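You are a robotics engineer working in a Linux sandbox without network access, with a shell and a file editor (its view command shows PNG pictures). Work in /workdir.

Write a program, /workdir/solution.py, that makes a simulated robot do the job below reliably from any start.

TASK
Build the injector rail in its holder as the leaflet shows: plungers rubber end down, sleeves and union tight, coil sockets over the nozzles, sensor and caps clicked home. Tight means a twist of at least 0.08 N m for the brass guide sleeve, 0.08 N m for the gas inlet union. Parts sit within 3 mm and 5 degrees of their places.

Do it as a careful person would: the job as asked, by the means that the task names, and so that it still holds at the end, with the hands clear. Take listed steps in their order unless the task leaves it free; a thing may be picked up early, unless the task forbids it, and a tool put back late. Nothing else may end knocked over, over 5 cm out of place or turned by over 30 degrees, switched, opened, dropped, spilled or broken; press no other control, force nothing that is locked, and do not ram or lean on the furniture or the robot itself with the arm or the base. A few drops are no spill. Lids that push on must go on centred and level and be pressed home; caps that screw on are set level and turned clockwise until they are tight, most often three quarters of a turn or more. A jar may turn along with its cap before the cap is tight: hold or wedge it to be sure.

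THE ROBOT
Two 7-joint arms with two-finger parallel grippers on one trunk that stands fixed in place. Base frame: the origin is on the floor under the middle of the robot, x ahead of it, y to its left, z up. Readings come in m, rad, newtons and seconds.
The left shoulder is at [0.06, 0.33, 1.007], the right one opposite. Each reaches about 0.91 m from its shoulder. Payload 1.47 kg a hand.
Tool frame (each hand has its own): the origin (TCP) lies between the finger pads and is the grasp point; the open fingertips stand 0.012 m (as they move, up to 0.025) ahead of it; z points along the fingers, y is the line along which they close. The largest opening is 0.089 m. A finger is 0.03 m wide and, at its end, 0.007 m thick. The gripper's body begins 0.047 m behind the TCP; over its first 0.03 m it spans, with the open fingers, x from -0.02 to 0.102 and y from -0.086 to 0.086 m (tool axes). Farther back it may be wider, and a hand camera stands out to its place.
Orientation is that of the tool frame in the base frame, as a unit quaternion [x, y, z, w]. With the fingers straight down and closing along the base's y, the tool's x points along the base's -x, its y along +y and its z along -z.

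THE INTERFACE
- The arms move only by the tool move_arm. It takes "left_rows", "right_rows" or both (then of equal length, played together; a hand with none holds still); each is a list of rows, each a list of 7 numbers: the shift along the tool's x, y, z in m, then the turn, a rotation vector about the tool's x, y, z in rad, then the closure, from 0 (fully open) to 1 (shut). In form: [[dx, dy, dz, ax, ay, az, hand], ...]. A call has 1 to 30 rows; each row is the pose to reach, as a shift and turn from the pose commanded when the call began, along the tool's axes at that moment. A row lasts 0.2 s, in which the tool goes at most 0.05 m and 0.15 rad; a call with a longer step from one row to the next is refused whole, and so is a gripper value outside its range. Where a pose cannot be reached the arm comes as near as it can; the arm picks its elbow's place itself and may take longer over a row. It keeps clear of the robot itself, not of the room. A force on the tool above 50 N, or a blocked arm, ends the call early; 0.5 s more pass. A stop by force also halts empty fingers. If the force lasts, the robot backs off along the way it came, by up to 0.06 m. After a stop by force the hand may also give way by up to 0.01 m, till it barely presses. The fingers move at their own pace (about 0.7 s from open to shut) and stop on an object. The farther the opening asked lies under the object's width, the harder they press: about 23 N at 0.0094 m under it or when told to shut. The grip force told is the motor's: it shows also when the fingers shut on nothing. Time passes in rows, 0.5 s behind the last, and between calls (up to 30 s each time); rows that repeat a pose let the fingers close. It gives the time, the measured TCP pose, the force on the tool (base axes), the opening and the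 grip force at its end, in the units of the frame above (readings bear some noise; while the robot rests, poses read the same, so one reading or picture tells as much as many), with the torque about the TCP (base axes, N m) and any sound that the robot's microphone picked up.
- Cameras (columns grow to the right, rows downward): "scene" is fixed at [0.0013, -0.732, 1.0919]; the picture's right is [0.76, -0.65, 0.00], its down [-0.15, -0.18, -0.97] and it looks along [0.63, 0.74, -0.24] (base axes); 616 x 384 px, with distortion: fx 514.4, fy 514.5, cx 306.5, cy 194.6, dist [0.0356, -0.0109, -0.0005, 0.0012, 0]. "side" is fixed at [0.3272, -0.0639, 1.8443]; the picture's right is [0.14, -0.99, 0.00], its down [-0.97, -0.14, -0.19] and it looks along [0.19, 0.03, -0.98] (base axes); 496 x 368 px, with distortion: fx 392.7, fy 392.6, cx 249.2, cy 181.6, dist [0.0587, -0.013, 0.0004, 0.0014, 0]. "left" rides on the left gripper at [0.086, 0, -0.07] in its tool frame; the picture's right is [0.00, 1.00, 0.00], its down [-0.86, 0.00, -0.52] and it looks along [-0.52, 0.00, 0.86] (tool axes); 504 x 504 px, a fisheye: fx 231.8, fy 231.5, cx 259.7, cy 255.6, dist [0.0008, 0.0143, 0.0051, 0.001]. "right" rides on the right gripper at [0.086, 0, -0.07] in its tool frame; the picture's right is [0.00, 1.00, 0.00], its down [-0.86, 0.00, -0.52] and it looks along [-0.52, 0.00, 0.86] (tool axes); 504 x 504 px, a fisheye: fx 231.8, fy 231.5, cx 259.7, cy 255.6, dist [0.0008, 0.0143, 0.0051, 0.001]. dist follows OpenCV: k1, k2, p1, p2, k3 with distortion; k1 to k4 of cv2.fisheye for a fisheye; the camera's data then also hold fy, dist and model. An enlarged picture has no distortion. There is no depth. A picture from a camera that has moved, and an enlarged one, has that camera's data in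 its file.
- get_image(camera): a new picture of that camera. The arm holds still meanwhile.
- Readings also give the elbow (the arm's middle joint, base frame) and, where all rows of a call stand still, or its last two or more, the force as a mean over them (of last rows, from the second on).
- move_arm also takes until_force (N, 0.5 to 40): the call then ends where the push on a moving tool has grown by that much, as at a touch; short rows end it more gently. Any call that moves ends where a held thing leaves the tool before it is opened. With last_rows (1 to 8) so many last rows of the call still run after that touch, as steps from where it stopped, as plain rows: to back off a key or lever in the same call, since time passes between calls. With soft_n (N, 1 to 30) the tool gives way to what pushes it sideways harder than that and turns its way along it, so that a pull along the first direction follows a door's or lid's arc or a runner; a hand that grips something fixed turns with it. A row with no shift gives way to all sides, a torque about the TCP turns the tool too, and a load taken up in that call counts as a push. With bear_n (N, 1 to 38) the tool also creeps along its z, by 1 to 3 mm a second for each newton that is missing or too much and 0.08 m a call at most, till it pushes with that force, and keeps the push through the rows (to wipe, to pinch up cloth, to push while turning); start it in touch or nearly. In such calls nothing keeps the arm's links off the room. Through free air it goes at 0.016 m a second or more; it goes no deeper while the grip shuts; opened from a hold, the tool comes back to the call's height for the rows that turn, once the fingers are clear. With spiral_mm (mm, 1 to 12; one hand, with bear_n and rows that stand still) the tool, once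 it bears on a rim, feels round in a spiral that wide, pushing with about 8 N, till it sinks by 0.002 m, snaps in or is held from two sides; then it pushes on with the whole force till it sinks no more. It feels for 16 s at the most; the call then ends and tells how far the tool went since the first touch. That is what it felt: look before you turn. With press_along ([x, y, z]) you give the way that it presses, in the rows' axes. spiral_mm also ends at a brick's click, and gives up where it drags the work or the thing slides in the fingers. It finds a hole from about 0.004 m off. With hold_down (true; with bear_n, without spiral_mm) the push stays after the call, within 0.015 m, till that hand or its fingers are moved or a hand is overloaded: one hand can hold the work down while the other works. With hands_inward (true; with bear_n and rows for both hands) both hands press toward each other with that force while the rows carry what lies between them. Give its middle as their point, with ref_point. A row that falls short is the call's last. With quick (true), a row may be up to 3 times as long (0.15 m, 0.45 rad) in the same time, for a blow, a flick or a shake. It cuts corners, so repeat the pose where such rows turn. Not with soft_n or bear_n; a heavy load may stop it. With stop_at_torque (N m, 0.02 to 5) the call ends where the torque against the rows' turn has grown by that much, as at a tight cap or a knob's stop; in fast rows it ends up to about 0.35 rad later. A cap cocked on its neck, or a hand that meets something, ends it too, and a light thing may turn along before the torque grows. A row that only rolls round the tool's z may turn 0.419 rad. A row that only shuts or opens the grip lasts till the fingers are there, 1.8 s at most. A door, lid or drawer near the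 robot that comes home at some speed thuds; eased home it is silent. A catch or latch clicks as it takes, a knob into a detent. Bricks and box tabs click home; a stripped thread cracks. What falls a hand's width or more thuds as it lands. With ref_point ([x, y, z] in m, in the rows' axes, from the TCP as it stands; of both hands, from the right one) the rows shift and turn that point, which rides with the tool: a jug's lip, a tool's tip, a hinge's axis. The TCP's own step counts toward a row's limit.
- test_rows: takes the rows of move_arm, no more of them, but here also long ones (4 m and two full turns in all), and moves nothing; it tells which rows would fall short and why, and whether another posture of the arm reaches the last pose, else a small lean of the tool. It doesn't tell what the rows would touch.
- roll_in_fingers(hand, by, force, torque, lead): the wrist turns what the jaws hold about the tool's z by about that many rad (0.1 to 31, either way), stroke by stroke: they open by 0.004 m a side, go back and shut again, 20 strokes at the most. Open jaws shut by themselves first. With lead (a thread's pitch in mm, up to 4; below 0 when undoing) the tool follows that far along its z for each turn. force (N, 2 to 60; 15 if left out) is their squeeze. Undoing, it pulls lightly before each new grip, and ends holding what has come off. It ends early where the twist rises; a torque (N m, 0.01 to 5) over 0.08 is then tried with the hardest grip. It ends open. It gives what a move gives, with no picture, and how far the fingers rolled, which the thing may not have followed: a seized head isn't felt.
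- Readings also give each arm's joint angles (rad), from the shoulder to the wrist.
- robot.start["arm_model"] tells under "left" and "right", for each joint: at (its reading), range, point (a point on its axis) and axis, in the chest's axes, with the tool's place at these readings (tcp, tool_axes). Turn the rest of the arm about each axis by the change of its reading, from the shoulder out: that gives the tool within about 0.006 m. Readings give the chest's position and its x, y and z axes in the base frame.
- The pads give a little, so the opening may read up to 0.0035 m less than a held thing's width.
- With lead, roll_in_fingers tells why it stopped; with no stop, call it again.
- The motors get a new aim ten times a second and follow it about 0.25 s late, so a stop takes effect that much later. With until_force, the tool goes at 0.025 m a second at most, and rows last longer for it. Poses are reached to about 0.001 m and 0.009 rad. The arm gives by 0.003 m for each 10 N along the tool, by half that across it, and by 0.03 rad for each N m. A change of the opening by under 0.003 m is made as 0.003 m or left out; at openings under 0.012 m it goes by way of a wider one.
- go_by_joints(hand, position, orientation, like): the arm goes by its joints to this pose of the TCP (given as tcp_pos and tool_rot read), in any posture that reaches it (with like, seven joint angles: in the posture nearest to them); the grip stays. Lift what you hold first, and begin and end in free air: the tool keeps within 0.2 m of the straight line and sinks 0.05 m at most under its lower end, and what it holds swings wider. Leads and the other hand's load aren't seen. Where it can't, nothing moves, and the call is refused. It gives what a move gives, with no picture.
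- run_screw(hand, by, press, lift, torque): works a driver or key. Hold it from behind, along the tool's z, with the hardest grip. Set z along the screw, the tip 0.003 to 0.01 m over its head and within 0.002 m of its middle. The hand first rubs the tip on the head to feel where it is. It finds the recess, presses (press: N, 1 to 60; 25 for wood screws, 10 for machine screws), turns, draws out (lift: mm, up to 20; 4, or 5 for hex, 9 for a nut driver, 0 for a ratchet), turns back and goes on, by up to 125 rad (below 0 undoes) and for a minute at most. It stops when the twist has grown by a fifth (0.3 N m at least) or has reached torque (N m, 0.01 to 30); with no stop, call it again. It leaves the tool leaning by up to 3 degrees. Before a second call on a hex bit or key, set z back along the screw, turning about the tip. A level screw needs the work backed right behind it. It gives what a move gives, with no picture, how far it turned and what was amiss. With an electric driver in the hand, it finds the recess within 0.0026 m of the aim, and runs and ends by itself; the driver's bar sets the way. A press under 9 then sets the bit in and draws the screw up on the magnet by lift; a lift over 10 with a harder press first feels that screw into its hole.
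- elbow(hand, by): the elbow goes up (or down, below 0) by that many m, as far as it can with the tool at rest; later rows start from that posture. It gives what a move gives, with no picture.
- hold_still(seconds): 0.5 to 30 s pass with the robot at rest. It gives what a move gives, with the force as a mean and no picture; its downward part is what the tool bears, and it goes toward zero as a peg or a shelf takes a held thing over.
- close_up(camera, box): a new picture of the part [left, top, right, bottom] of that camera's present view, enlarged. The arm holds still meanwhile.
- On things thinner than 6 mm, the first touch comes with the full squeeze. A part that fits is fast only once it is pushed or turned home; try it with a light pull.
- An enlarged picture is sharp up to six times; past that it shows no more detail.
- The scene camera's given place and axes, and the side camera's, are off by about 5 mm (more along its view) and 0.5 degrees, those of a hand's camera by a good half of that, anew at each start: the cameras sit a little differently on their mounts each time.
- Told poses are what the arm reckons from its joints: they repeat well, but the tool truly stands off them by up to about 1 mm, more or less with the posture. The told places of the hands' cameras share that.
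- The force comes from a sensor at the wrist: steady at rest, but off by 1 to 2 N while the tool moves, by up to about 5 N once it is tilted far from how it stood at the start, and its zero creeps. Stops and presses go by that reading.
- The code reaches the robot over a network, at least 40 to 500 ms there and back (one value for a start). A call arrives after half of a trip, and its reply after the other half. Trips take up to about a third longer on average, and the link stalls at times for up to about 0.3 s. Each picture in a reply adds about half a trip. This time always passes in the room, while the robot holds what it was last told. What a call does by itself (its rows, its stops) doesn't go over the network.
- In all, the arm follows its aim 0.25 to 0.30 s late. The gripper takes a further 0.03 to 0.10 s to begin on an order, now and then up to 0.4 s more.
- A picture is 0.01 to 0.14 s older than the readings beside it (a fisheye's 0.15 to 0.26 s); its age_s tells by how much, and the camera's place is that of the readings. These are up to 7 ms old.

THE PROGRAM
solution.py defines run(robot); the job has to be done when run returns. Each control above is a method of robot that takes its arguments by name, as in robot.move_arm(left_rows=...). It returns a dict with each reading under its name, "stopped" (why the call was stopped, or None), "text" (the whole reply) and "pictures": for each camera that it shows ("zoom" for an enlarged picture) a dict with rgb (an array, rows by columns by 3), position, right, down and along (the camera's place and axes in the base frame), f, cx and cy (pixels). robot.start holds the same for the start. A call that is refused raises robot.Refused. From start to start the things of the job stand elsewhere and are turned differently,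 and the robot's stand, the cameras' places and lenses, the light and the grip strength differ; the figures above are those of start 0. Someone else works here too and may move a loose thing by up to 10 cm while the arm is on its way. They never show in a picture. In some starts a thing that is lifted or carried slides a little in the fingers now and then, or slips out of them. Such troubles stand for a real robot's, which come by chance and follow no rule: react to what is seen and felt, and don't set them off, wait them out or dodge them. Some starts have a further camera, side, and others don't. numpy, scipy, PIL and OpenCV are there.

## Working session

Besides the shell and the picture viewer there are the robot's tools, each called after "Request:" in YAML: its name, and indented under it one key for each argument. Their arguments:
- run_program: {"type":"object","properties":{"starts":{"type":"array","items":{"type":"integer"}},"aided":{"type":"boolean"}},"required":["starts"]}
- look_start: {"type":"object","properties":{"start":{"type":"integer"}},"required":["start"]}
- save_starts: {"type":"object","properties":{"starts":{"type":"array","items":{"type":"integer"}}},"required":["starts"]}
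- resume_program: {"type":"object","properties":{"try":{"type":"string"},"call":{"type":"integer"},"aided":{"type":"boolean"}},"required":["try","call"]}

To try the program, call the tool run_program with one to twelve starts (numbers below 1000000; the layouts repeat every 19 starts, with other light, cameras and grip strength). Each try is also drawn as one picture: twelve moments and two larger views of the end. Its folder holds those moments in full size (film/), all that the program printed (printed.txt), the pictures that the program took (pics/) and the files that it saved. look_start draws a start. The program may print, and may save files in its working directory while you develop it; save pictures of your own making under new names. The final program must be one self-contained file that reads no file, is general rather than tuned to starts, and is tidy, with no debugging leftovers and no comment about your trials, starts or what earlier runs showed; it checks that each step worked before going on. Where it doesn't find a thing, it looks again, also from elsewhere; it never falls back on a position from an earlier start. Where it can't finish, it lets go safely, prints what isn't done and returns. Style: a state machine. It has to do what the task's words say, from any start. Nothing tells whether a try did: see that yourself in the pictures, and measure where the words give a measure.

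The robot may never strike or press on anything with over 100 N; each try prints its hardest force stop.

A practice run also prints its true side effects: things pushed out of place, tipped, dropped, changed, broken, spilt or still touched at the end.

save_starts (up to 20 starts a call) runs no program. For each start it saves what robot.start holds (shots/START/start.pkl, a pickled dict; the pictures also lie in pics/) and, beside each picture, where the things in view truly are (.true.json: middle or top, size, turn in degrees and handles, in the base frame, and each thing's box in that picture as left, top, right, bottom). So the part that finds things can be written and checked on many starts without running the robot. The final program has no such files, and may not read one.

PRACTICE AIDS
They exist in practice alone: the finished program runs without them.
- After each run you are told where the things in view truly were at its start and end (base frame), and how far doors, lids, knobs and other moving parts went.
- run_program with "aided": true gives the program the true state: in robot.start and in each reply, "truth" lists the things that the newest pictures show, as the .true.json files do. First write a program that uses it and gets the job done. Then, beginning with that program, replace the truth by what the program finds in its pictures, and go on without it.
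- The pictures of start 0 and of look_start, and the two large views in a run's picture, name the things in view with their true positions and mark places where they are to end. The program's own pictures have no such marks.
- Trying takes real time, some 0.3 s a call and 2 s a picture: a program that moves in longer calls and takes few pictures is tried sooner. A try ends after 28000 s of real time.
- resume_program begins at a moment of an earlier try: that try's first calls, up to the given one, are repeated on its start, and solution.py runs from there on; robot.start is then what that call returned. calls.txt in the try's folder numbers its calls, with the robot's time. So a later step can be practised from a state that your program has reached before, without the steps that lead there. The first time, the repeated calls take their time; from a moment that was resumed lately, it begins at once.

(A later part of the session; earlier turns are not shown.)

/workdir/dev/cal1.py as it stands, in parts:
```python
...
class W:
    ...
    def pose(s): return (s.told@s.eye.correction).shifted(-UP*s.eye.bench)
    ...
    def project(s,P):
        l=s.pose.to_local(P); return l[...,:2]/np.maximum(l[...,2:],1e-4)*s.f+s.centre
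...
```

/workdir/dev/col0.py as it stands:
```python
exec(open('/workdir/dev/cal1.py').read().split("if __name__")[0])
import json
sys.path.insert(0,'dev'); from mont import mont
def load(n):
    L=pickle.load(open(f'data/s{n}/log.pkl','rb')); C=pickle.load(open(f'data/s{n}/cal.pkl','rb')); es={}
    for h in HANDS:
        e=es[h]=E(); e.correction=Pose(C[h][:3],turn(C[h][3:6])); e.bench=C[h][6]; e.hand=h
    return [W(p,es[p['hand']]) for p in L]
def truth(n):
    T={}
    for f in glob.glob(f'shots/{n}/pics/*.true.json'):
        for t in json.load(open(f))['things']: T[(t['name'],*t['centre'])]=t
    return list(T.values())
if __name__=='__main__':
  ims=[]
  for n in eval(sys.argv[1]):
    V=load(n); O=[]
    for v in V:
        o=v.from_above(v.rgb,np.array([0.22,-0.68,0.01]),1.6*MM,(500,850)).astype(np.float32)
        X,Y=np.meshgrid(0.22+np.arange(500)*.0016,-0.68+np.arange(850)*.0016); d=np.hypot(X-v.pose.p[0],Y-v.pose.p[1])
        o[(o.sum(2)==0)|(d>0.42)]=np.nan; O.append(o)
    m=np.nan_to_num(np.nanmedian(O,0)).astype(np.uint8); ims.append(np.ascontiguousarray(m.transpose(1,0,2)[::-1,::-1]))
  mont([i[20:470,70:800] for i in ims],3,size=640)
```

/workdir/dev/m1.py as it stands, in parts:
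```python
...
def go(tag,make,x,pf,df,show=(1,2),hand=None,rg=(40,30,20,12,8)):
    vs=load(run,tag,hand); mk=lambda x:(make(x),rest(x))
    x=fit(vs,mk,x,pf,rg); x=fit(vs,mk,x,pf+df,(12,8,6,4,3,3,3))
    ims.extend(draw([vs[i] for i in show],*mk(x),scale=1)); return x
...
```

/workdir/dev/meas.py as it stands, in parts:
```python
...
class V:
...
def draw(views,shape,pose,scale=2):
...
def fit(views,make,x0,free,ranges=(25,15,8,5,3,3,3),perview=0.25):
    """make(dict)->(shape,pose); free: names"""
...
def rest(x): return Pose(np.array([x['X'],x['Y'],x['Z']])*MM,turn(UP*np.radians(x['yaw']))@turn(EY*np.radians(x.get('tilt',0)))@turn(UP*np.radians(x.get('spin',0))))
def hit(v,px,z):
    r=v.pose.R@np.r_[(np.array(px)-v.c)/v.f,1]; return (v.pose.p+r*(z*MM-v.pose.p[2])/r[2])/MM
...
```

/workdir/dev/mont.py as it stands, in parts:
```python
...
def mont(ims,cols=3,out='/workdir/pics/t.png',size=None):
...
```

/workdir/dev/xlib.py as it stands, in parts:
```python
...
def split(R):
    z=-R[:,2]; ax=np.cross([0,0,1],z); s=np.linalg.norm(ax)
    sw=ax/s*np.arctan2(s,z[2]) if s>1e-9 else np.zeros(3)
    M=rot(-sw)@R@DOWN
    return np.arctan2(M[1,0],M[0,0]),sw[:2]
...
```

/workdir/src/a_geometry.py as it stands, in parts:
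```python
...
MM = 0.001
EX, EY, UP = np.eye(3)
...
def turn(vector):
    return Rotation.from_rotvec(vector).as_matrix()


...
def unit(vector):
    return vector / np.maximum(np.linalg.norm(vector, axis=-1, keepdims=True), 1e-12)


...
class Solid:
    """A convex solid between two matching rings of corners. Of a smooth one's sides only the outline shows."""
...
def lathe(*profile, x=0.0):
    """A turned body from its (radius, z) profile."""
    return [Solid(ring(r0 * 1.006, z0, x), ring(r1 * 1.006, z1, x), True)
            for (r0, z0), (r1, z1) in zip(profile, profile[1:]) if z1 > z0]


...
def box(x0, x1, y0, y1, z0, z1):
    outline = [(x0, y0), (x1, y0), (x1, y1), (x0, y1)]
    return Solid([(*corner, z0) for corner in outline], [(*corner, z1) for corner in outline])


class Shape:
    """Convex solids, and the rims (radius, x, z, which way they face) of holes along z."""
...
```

View /workdir/pics/t.png

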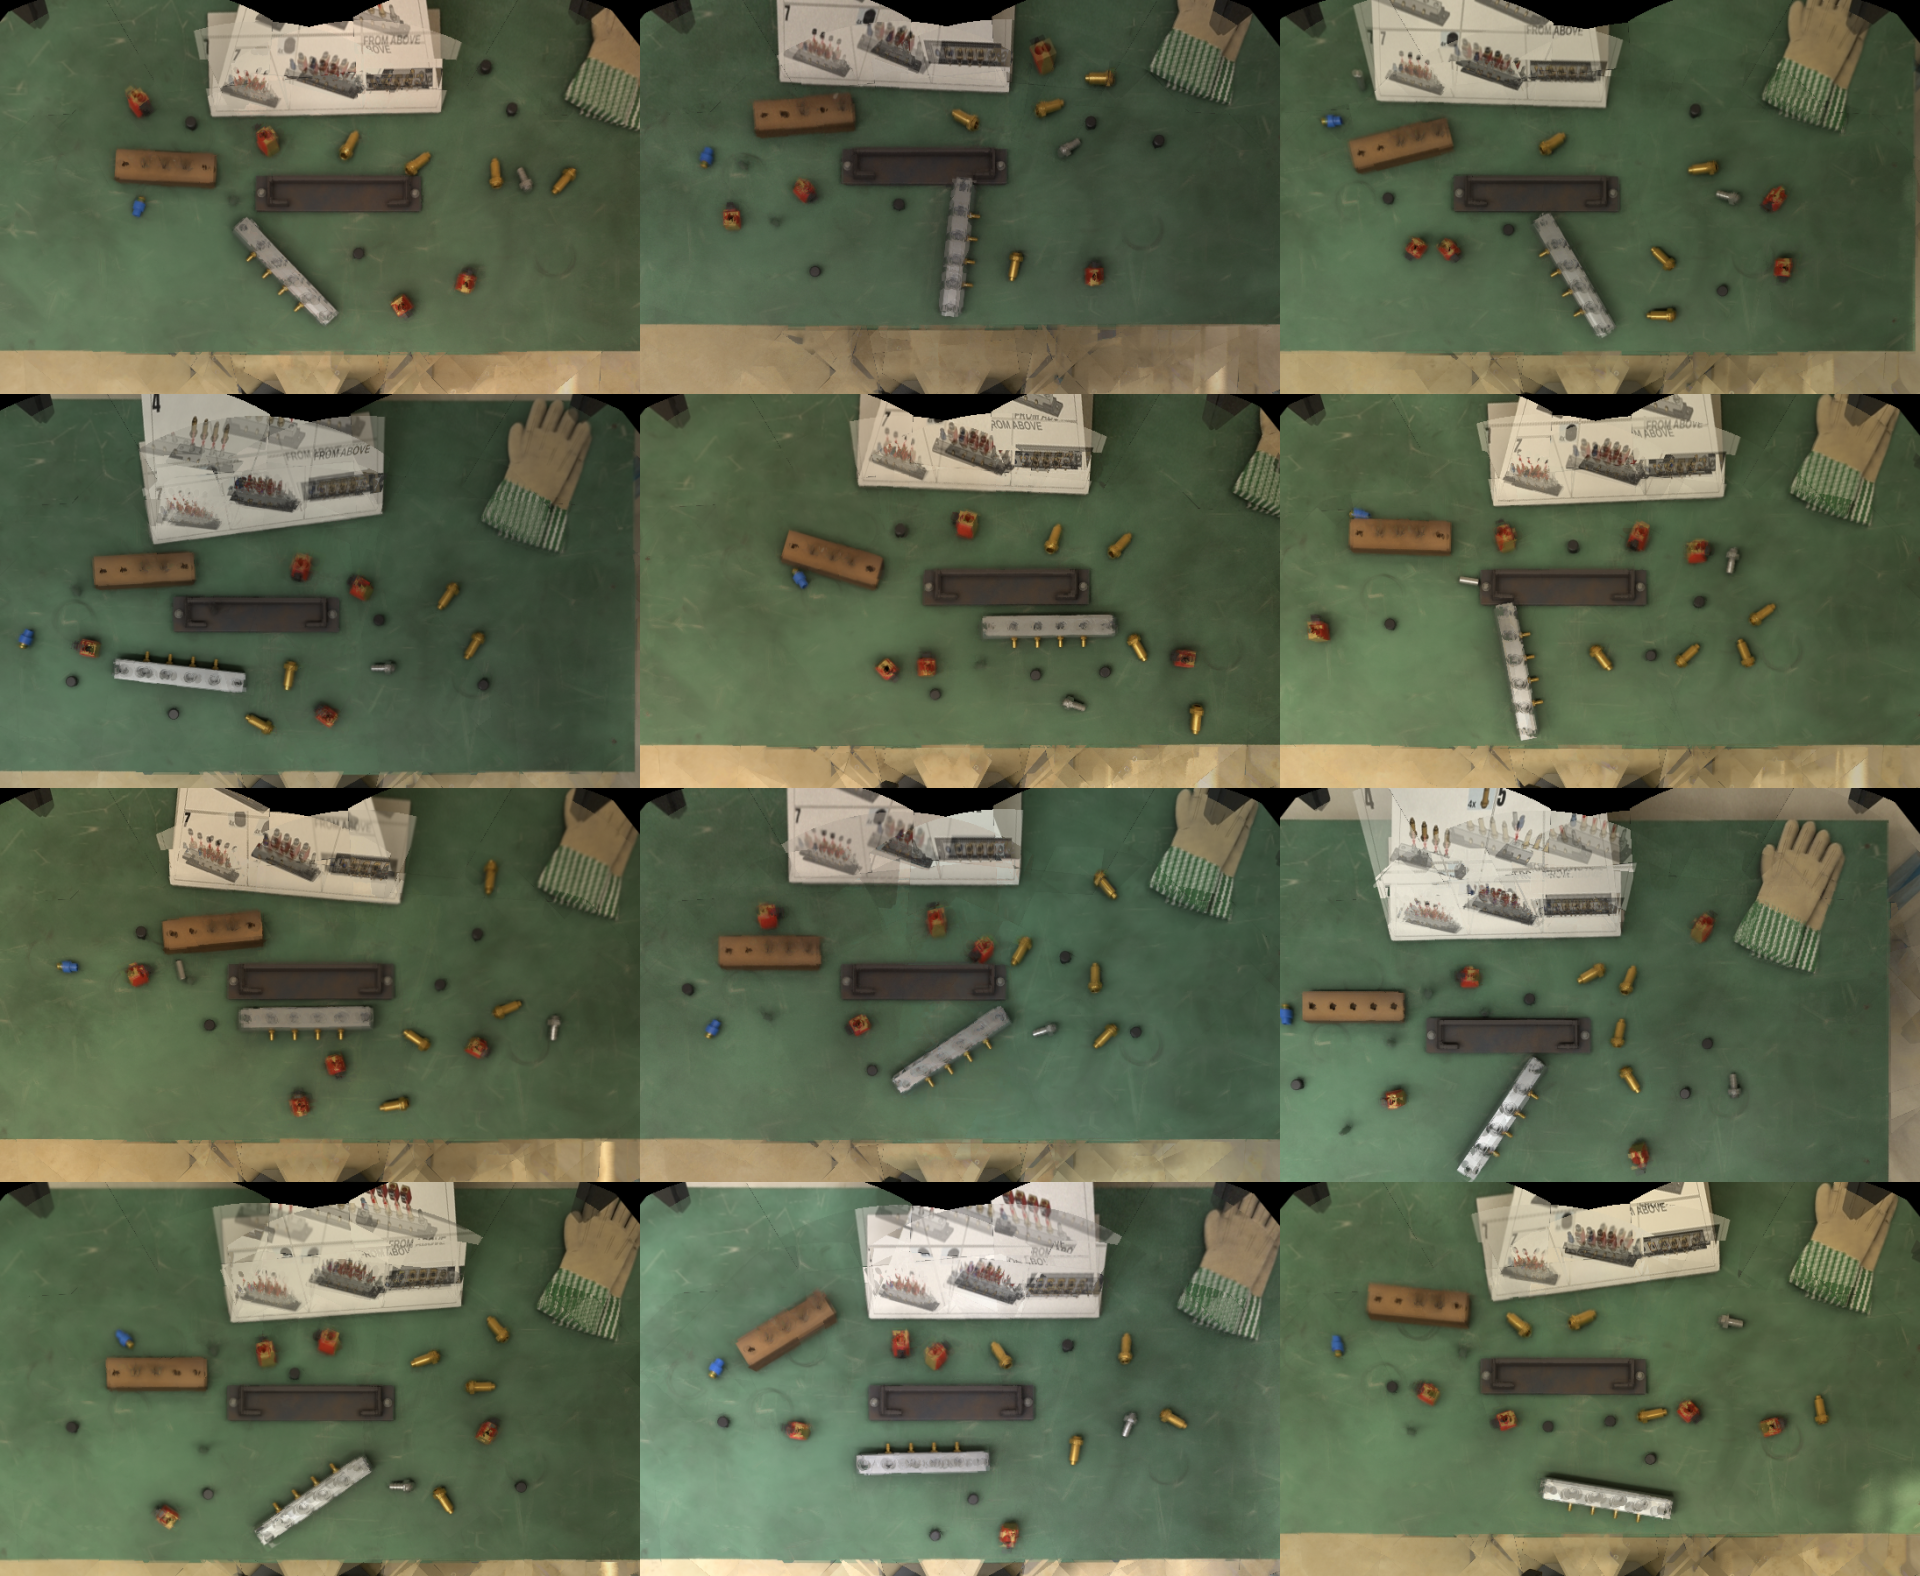

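```bash
cd /workdir && cat > dev/t0.py <<'EOF'
exec(open('/workdir/dev/col0.py').read().split("if __name__=='__main__':\n  ims")[0])
for n in range(19):
    T=truth(n)
    print(n,len(T),[(t['centre'],t['yaw'],t['tilt'],t['foot_top_z']) for t in T if 'rail' in t['name']],[(t['name'][-7:],t['centre'],t['tilt']) for t in T if ('plunger' in t['name'] and (t['tilt']!=0 or abs(t['centre'][2]-0.758)>0.001 and abs(t['centre'][2]-0.768)>0.001)) or ('sleeve' in t['name'] and abs(t['tilt']-96)>1) or ('coil' in t['name'] and (t['tilt']!=0 or t['foot_top_z'][0]>0.741))])
L=pickle.load(open('runs/008_start0/log.pkl','rb'))
print([(i,p['tag']) for i,p in enumerate(L) if p['tag'] in('rail','fing')])
s=pickle.load(open('shots/0/start.pkl','rb'))['pictures']
ims=[p['rgb'] for p in L if p['tag']=='rail'][:2]+[p['rgb'] for p in L if p['tag']=='fing'][:2]+[cv2.resize(s['scene']['rgb'][0:300,150:500],None,fx=1.44,fy=1.44),s['left']['rgb']]
mont([(255*(i/255.)**0.7).astype(np.uint8) for i in ims],3)
EOF
python3 dev/t0.py
```

```text
0 16 [([0.556, -0.151, 0.755], 10.0, 0, [0.74, 0.77])] []
1 16 [([0.483, 0.054, 0.755], -136.0, 0, [0.74, 0.77])] []
2 16 [([0.479, 0.059, 0.755], -87.0, 0, [0.74, 0.77])] []
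3 16 [([0.531, -0.019, 0.755], -6.0, 0, [0.74, 0.77])] []
4 16 [([0.478, -0.075, 0.755], -46.0, 0, [0.74, 0.77])] [('plunger', [0.704, 0.09, 0.766], 0)]
5 16 [([0.478, 0.039, 0.755], -150.0, 0, [0.74, 0.77])] []
6 16 [([0.482, 0.237, 0.755], 84.0, 0, [0.74, 0.77])] [('plunger', [0.589, 0.175, 0.766], 0)]
7 16 [([0.519, 0.033, 0.755], 69.0, 0, [0.74, 0.77])] []
8 16 [([0.549, -0.178, 0.755], -89.0, 0, [0.74, 0.77])] []
9 16 [([0.482, 0.125, 0.755], 11.0, 0, [0.74, 0.77])] [('plunger', [0.647, 0.221, 0.746], 90)]
10 16 [([0.553, 0.008, 0.755], -89.0, 0, [0.74, 0.77])] [('plunger', [0.656, 0.236, 0.746], 90)]
11 16 [([0.531, 0.066, 0.755], 39.0, 0, [0.74, 0.77])] []
12 16 [([0.499, -0.006, 0.755], -57.0, 0, [0.74, 0.77])] []
13 16 [([0.484, 0.031, 0.755], 134.0, 0, [0.74, 0.77])] []
14 16 [([0.382, 0.153, 0.755], -34.0, 0, [0.74, 0.77])] []
15 16 [([0.415, 0.0, 0.755], 125.0, 0, [0.74, 0.77])] []
16 16 [([0.526, -0.059, 0.755], -138.0, 0, [0.74, 0.77])] [('plunger', [0.82, 0.286, 0.746], 90), ('plunger', [0.682, 0.118, 0.746], 90)]
17 16 [([0.484, 0.052, 0.755], 91.0, 0, [0.74, 0.77])] []
18 16 [([0.403, -0.028, 0.755], -99.0, 0, [0.74, 0.77])] []
[(11, 'fing'), (12, 'fing'), (13, 'fing'), (14, 'fing'), (48, 'fing'), (49, 'fing'), (50, 'fing'), (51, 'fing'), (59, 'rail'), (60, 'rail'), (61, 'rail'), (62, 'rail')]
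```

View /workdir/pics/t.png

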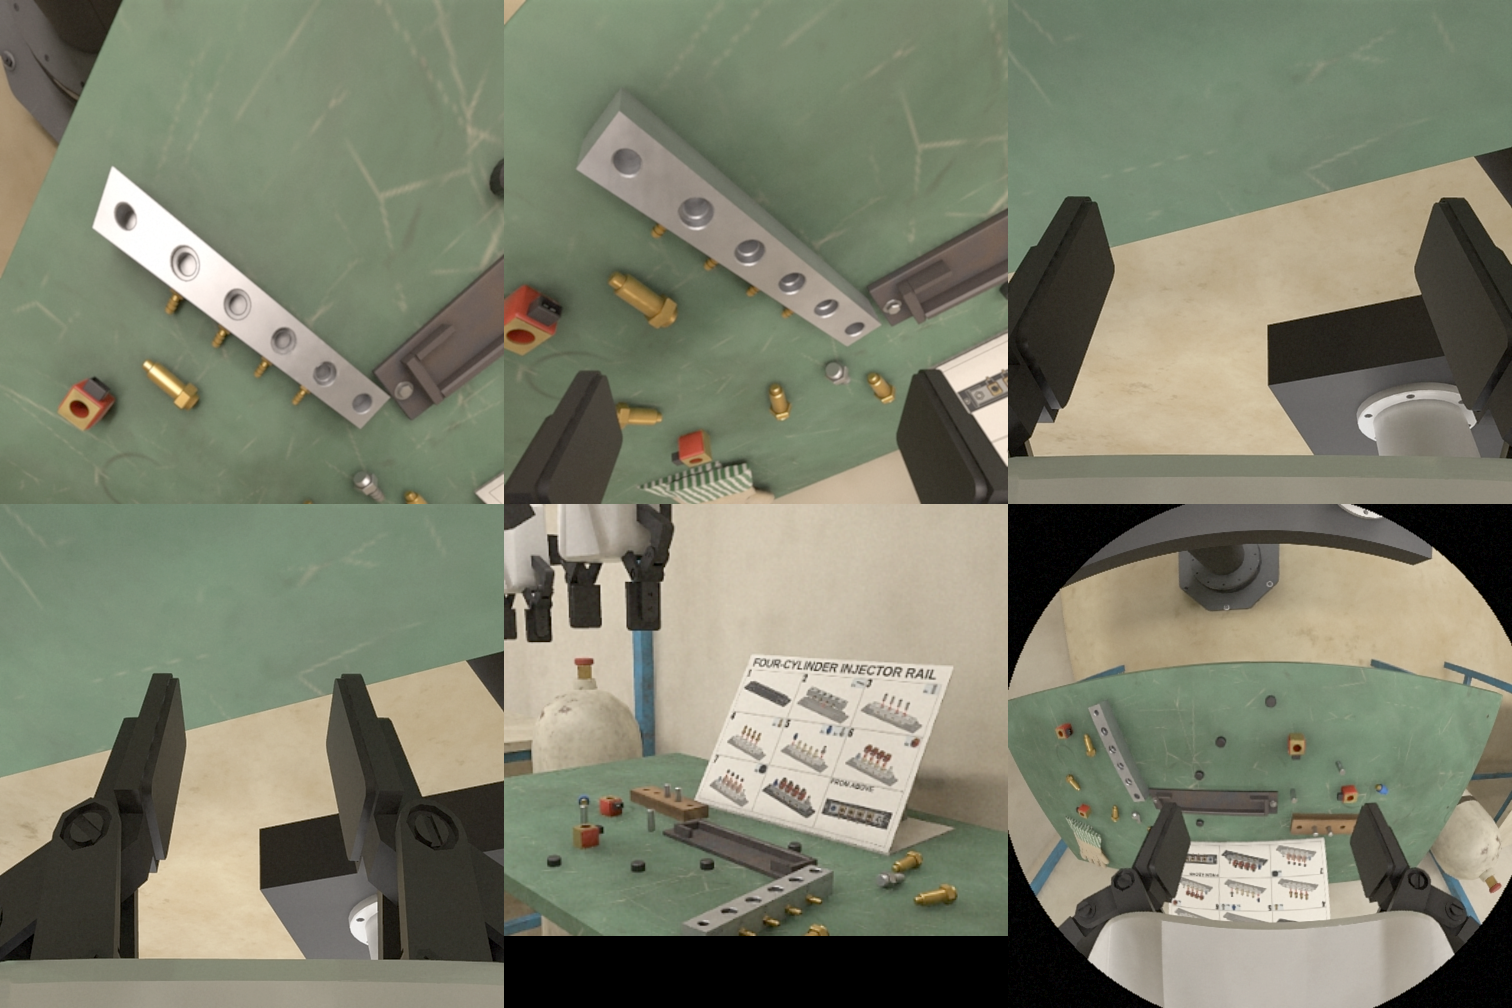

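```bash
cd /workdir && cat > dev/m6.py <<'EOF'
exec(open('/workdir/dev/m1.py').read().split("go(['coil']")[0])
def alongy(s,x,z):
    f=lambda r:np.c_[r[:,0]/MM+x,-r[:,2]/MM,r[:,1]/MM+z]
    return Solid(f(s.low),f(s.high),s.smooth)
go(['rail'],lambda x:Shape([box(-120,120,-17,17,0,30)]+[alongy(s,k,x['h']) for k in(-63,-21,21,63) for s in lathe((x['r'],17),(x['r'],x['L']))],spacing=1.5*MM),
   dict(X=554.4,Y=-141.6,Z=740,yaw=10,h=12,r=3.5,L=36),['X','Y','yaw'],'Z h r L'.split(),show=(0,2,3),rg=(8,8))
vs=load('data/s14',['cal']); vs=[vs[i] for i in (1,2,3,14,15,16,9,22)]
mk=lambda x:(Shape([box(0,3,-x['w'],x['w'],0,x['h'])],spacing=5*MM),rest(x))
x=fit(vs,mk,dict(X=765,Y=165,Z=741,yaw=0,tilt=25,w=210,h=297),'X Y yaw tilt w h'.split(),(30,25,20,15,10,6,4,3))
ims+=draw(vs[:5],*mk(x),scale=1)
mont(ims,4)
EOF
python3 dev/m6.py
```

```text
{'X': 554.25, 'Y': -142.24, 'yaw': 9.48} med 0.48 off [-0.0011 -0.0715  0.2265 -0.3111  0.21    0.3005  0.1561  0.1074]
{'X': 554.18, 'Y': -142.18, 'yaw': 9.47, 'Z': 740.28, 'h': 10.49, 'r': 2.2, 'L': 35.84} med 0.25 off [-0.0471 -0.0151  0.2107 -0.2835  0.1144  0.1983  0.1601  0.0394]
{'X': 765.07, 'Y': 162.92, 'yaw': 0.11, 'tilt': 19.06, 'w': 214.03, 'h': 297.0} med 0.89 off [-0.043  -0.0826 -0.0316  0.0418  0.      0.0013 -0.0726 -0.0992  0.1608 -0.0098  0.      0.      0.0313  0.0375 -0.0521  0.0341]
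```

View /workdir/pics/t.png

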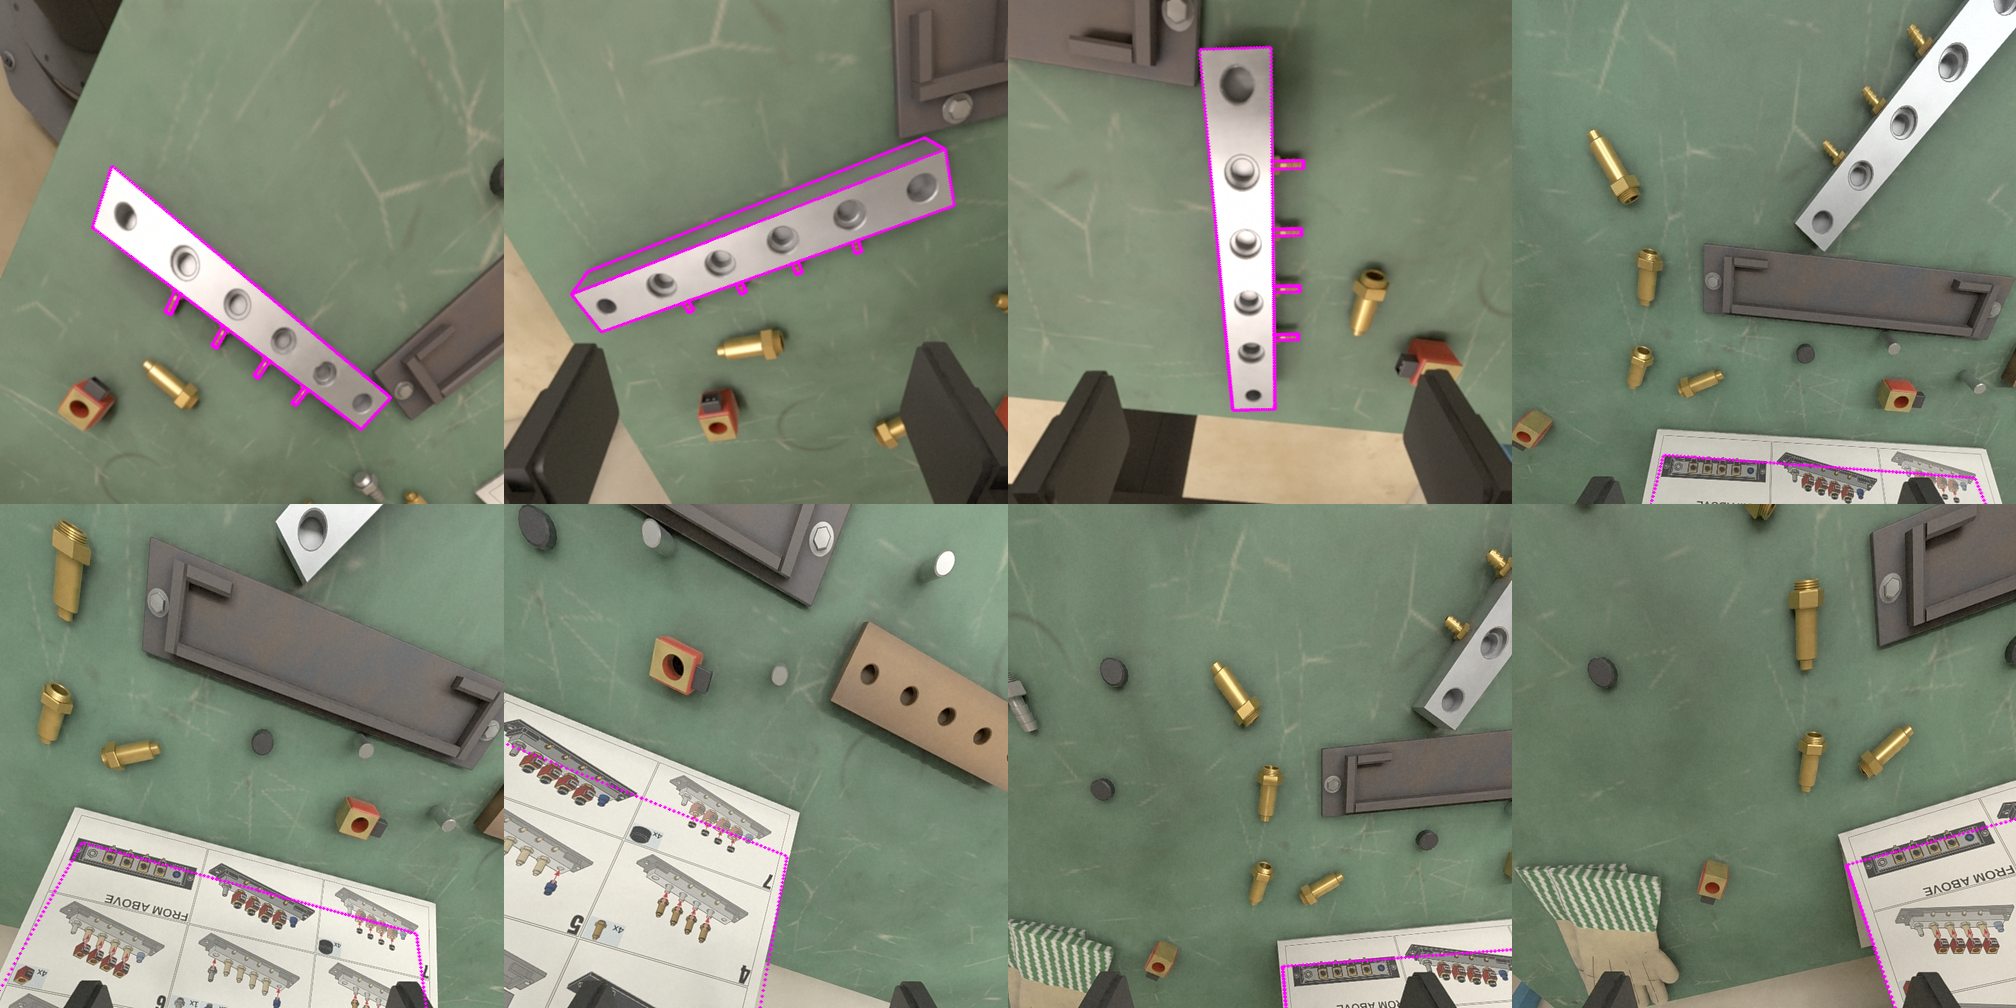

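```bash
cd /workdir && cat > dev/m6.py <<'EOF'
exec(open('/workdir/dev/m1.py').read().split("go(['coil']")[0])
vs=load('data/s14',['cal']); vs=[vs[i] for i in (1,2,3,14,15,16,9,22)]
a=hit(vs[1],(76,304),741);b=hit(vs[1],(435,399),741); print(a,b,np.linalg.norm(a-b))
s=pickle.load(open('shots/14/start.pkl','rb'))['pictures']['scene']
p=dict(s); K=np.array([[s['f'],0,s['cx']],[0,s['f'],s['cy']],[0,0,1]]); p['rgb']=cv2.undistort(s['rgb'],K,np.array(s['dist']))[:,100:604]; p['cx']-=100
p['rgb']=np.vstack([p['rgb'],np.zeros((120,504,3),np.uint8)])
vs.append(V(p,np.zeros(6)))
mk=lambda x:(Shape([box(0,1,-x['w'],x['w'],0,x['h'])],spacing=5*MM),rest(x))
x=fit(vs,mk,dict(X=(a[0]+b[0])/2,Y=(a[1]+b[1])/2,Z=741,yaw=0,tilt=25,w=210,h=297),'X Y yaw tilt w h'.split(),(20,15,15,10,6,4,3))
ims+=draw([vs[i] for i in (1,2,8)],*mk(x),scale=1)
mont(ims,3)
EOF
python3 dev/m6.py
```

```text
[724.77   -56.0749 741.    ] [713.5377 369.3151 741.    ] 425.53825022805535
{'X': 718.02, 'Y': 156.57, 'yaw': 1.33, 'tilt': 29.02, 'w': 211.85, 'h': 303.07} med 0.24 off [-0.0617  0.1967 -0.1711  0.1115 -0.0091 -0.3448 -0.0455 -0.0951  0.275  -0.2305  0.      0.      0.1344  0.0077 -0.0707  0.0566 -0.4093 -0.9204]
```

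View /workdir/pics/t.png

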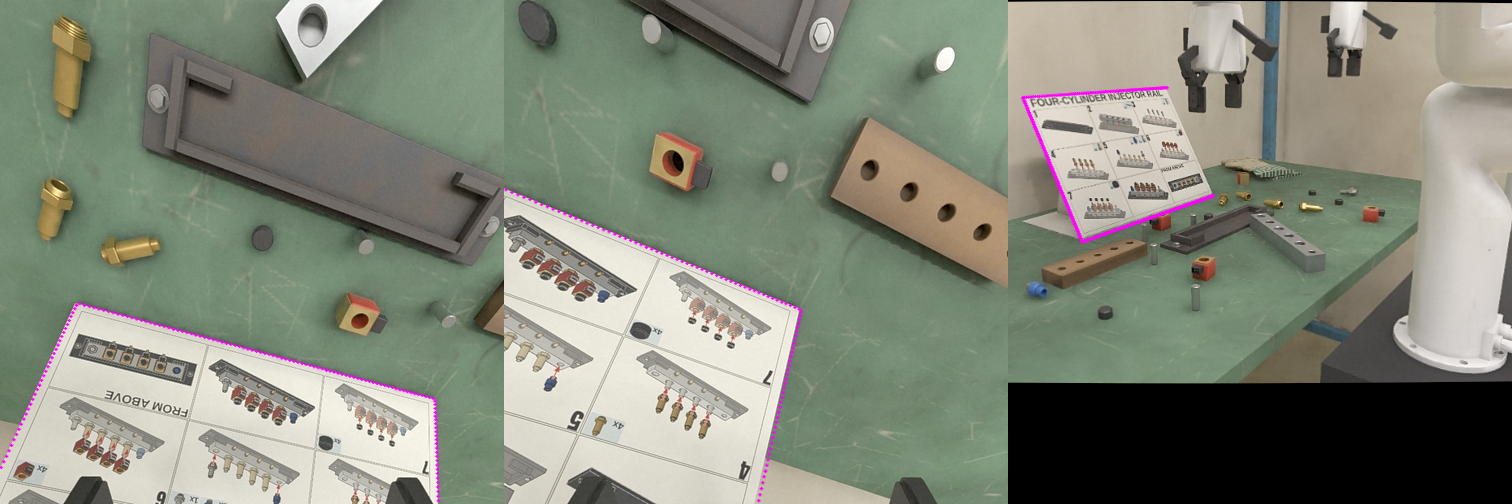

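```bash
cd /workdir && cat > dev/t1.py <<'EOF'
exec(open('/workdir/dev/col0.py').read().split("if __name__=='__main__':\n  ims")[0])
def feats(rgb):
    l=np.log(cv2.GaussianBlur(rgb.astype(np.float32),(0,0),0.9)+6)
    f=np.dstack([l[...,0]-l[...,1],l[...,2]-l[...,1],l[...,1]])
    s=f[::4,::4]; g=(s[...,0]<-0.1)&(s[...,1]<-0.08)
    m=np.median(s[g],0) if g.sum()>50 else np.array([-.3,-.3,4.6])
    g=(np.abs(s-m)<[0.12,0.12,0.6]).all(2).astype(np.float32)
    b=(cv2.GaussianBlur(s*g[...,None],(0,0),7)+1e-3*m)/(cv2.GaussianBlur(g,(0,0),7)[...,None]+1e-3)
    b=cv2.resize(b.astype(np.float32),(504,504)); return f,b
D={k:[] for k in 'bench ptop pside cap sleeve ctop cside rail'.split()}
for n in range(19):
    V=load(n);T=truth(n)
    for v in V:
        f,b=feats(v.rgb)
        def add(k,P):
            u=v.project(P)
            if (u>5).all() and u[0]<498 and u[1]<450 and np.linalg.norm(P-v.pose.p)<0.45:
                x,y=np.round(u).astype(int); D[k].append([*f[y,x],*b[y,x]])
        for t in T:
            c=np.array(t['centre'])-[0,0,0.74]; nm=t['name']; R=turn(UP*np.radians(t['yaw']))
            if 'plunger' in nm and t['tilt']==0: add('ptop',c+UP*.018); add('pside',c*[1,1,1]-UP*0.003+unit((v.pose.p-c)*[1,1,0])*.006)
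            if 'cap' in nm: add('cap',c+UP*.006); add('bench',c*[1,1,0]+unit((v.pose.p-c)*[1,1,0])*.02)
            if 'sleeve' in nm: add('sleeve',c+R@[0,np.random.uniform(-.005,.005),0])
            if 'injector coil' in nm:
                add('ctop',c+R@[0,0.018,0.015])
                for s in(-1,1):
                    if (v.pose.p-c)@R[:,0]*s>0.15: add('cside',c+R@[s*.014,0.006,0])
            if 'rail' in nm: add('rail',c+R@[np.random.choice([-.042,0,.042]),0.0095,0.015])
for k,d in D.items():
    d=np.array(d); print(k,len(d))
    for nm,a in(('rel',d[:,:3]-d[:,3:]),)+((('b',d[:,3:]),) if k=='bench' else ()): print('  ',nm,' | '.join(str(np.percentile(a[:,i],[1,10,50,90,99])) for i in range(3)))
EOF
python3 dev/t1.py
```

```text
bench 408
   rel [-0.03 -0.02 -0.    0.02  0.08] | [-0.03 -0.01  0.    0.01  0.02] | [-0.1  -0.05  0.    0.04  0.09]
   b [-0.26 -0.23 -0.18 -0.14 -0.08] | [-0.36 -0.34 -0.29 -0.23 -0.19] | [4.2  4.39 4.6  4.77 5.02]
ptop 386
   rel [0.21 0.23 0.25 0.27 0.28] | [0.1  0.11 0.13 0.17 0.22] | [-0.05  0.1   0.29  0.41  0.63]
pside 417
   rel [-0.01  0.03  0.38  0.44  0.5 ] | [-0.2  -0.09  0.    0.07  0.18] | [-0.78 -0.59 -0.38 -0.19 -0.1 ]
cap 364
   rel [0.19 0.22 0.25 0.28 0.3 ] | [0.14 0.16 0.19 0.21 0.22] | [-0.79 -0.72 -0.61 -0.25 -0.1 ]
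sleeve 471
   rel [0.22 0.32 0.44 0.48 0.5 ] | [-0.6  -0.55 -0.47 -0.28 -0.13] | [-0.19 -0.    0.21  0.74  0.99]
ctop 465
   rel [0.3  0.33 0.38 0.4  0.42] | [-0.36 -0.34 -0.31 -0.27 -0.21] | [0.15 0.2  0.3  0.53 0.64]
cside 154
   rel [1.02 1.09 1.23 1.32 1.37] | [-0.32 -0.23 -0.17 -0.11 -0.06] | [-1.38 -1.15 -0.83 -0.66 -0.6 ]
rail 151
   rel [0.13 0.16 0.19 0.22 0.24] | [0.15 0.17 0.19 0.22 0.29] | [0.29 0.37 0.57 0.89 1.07]
```

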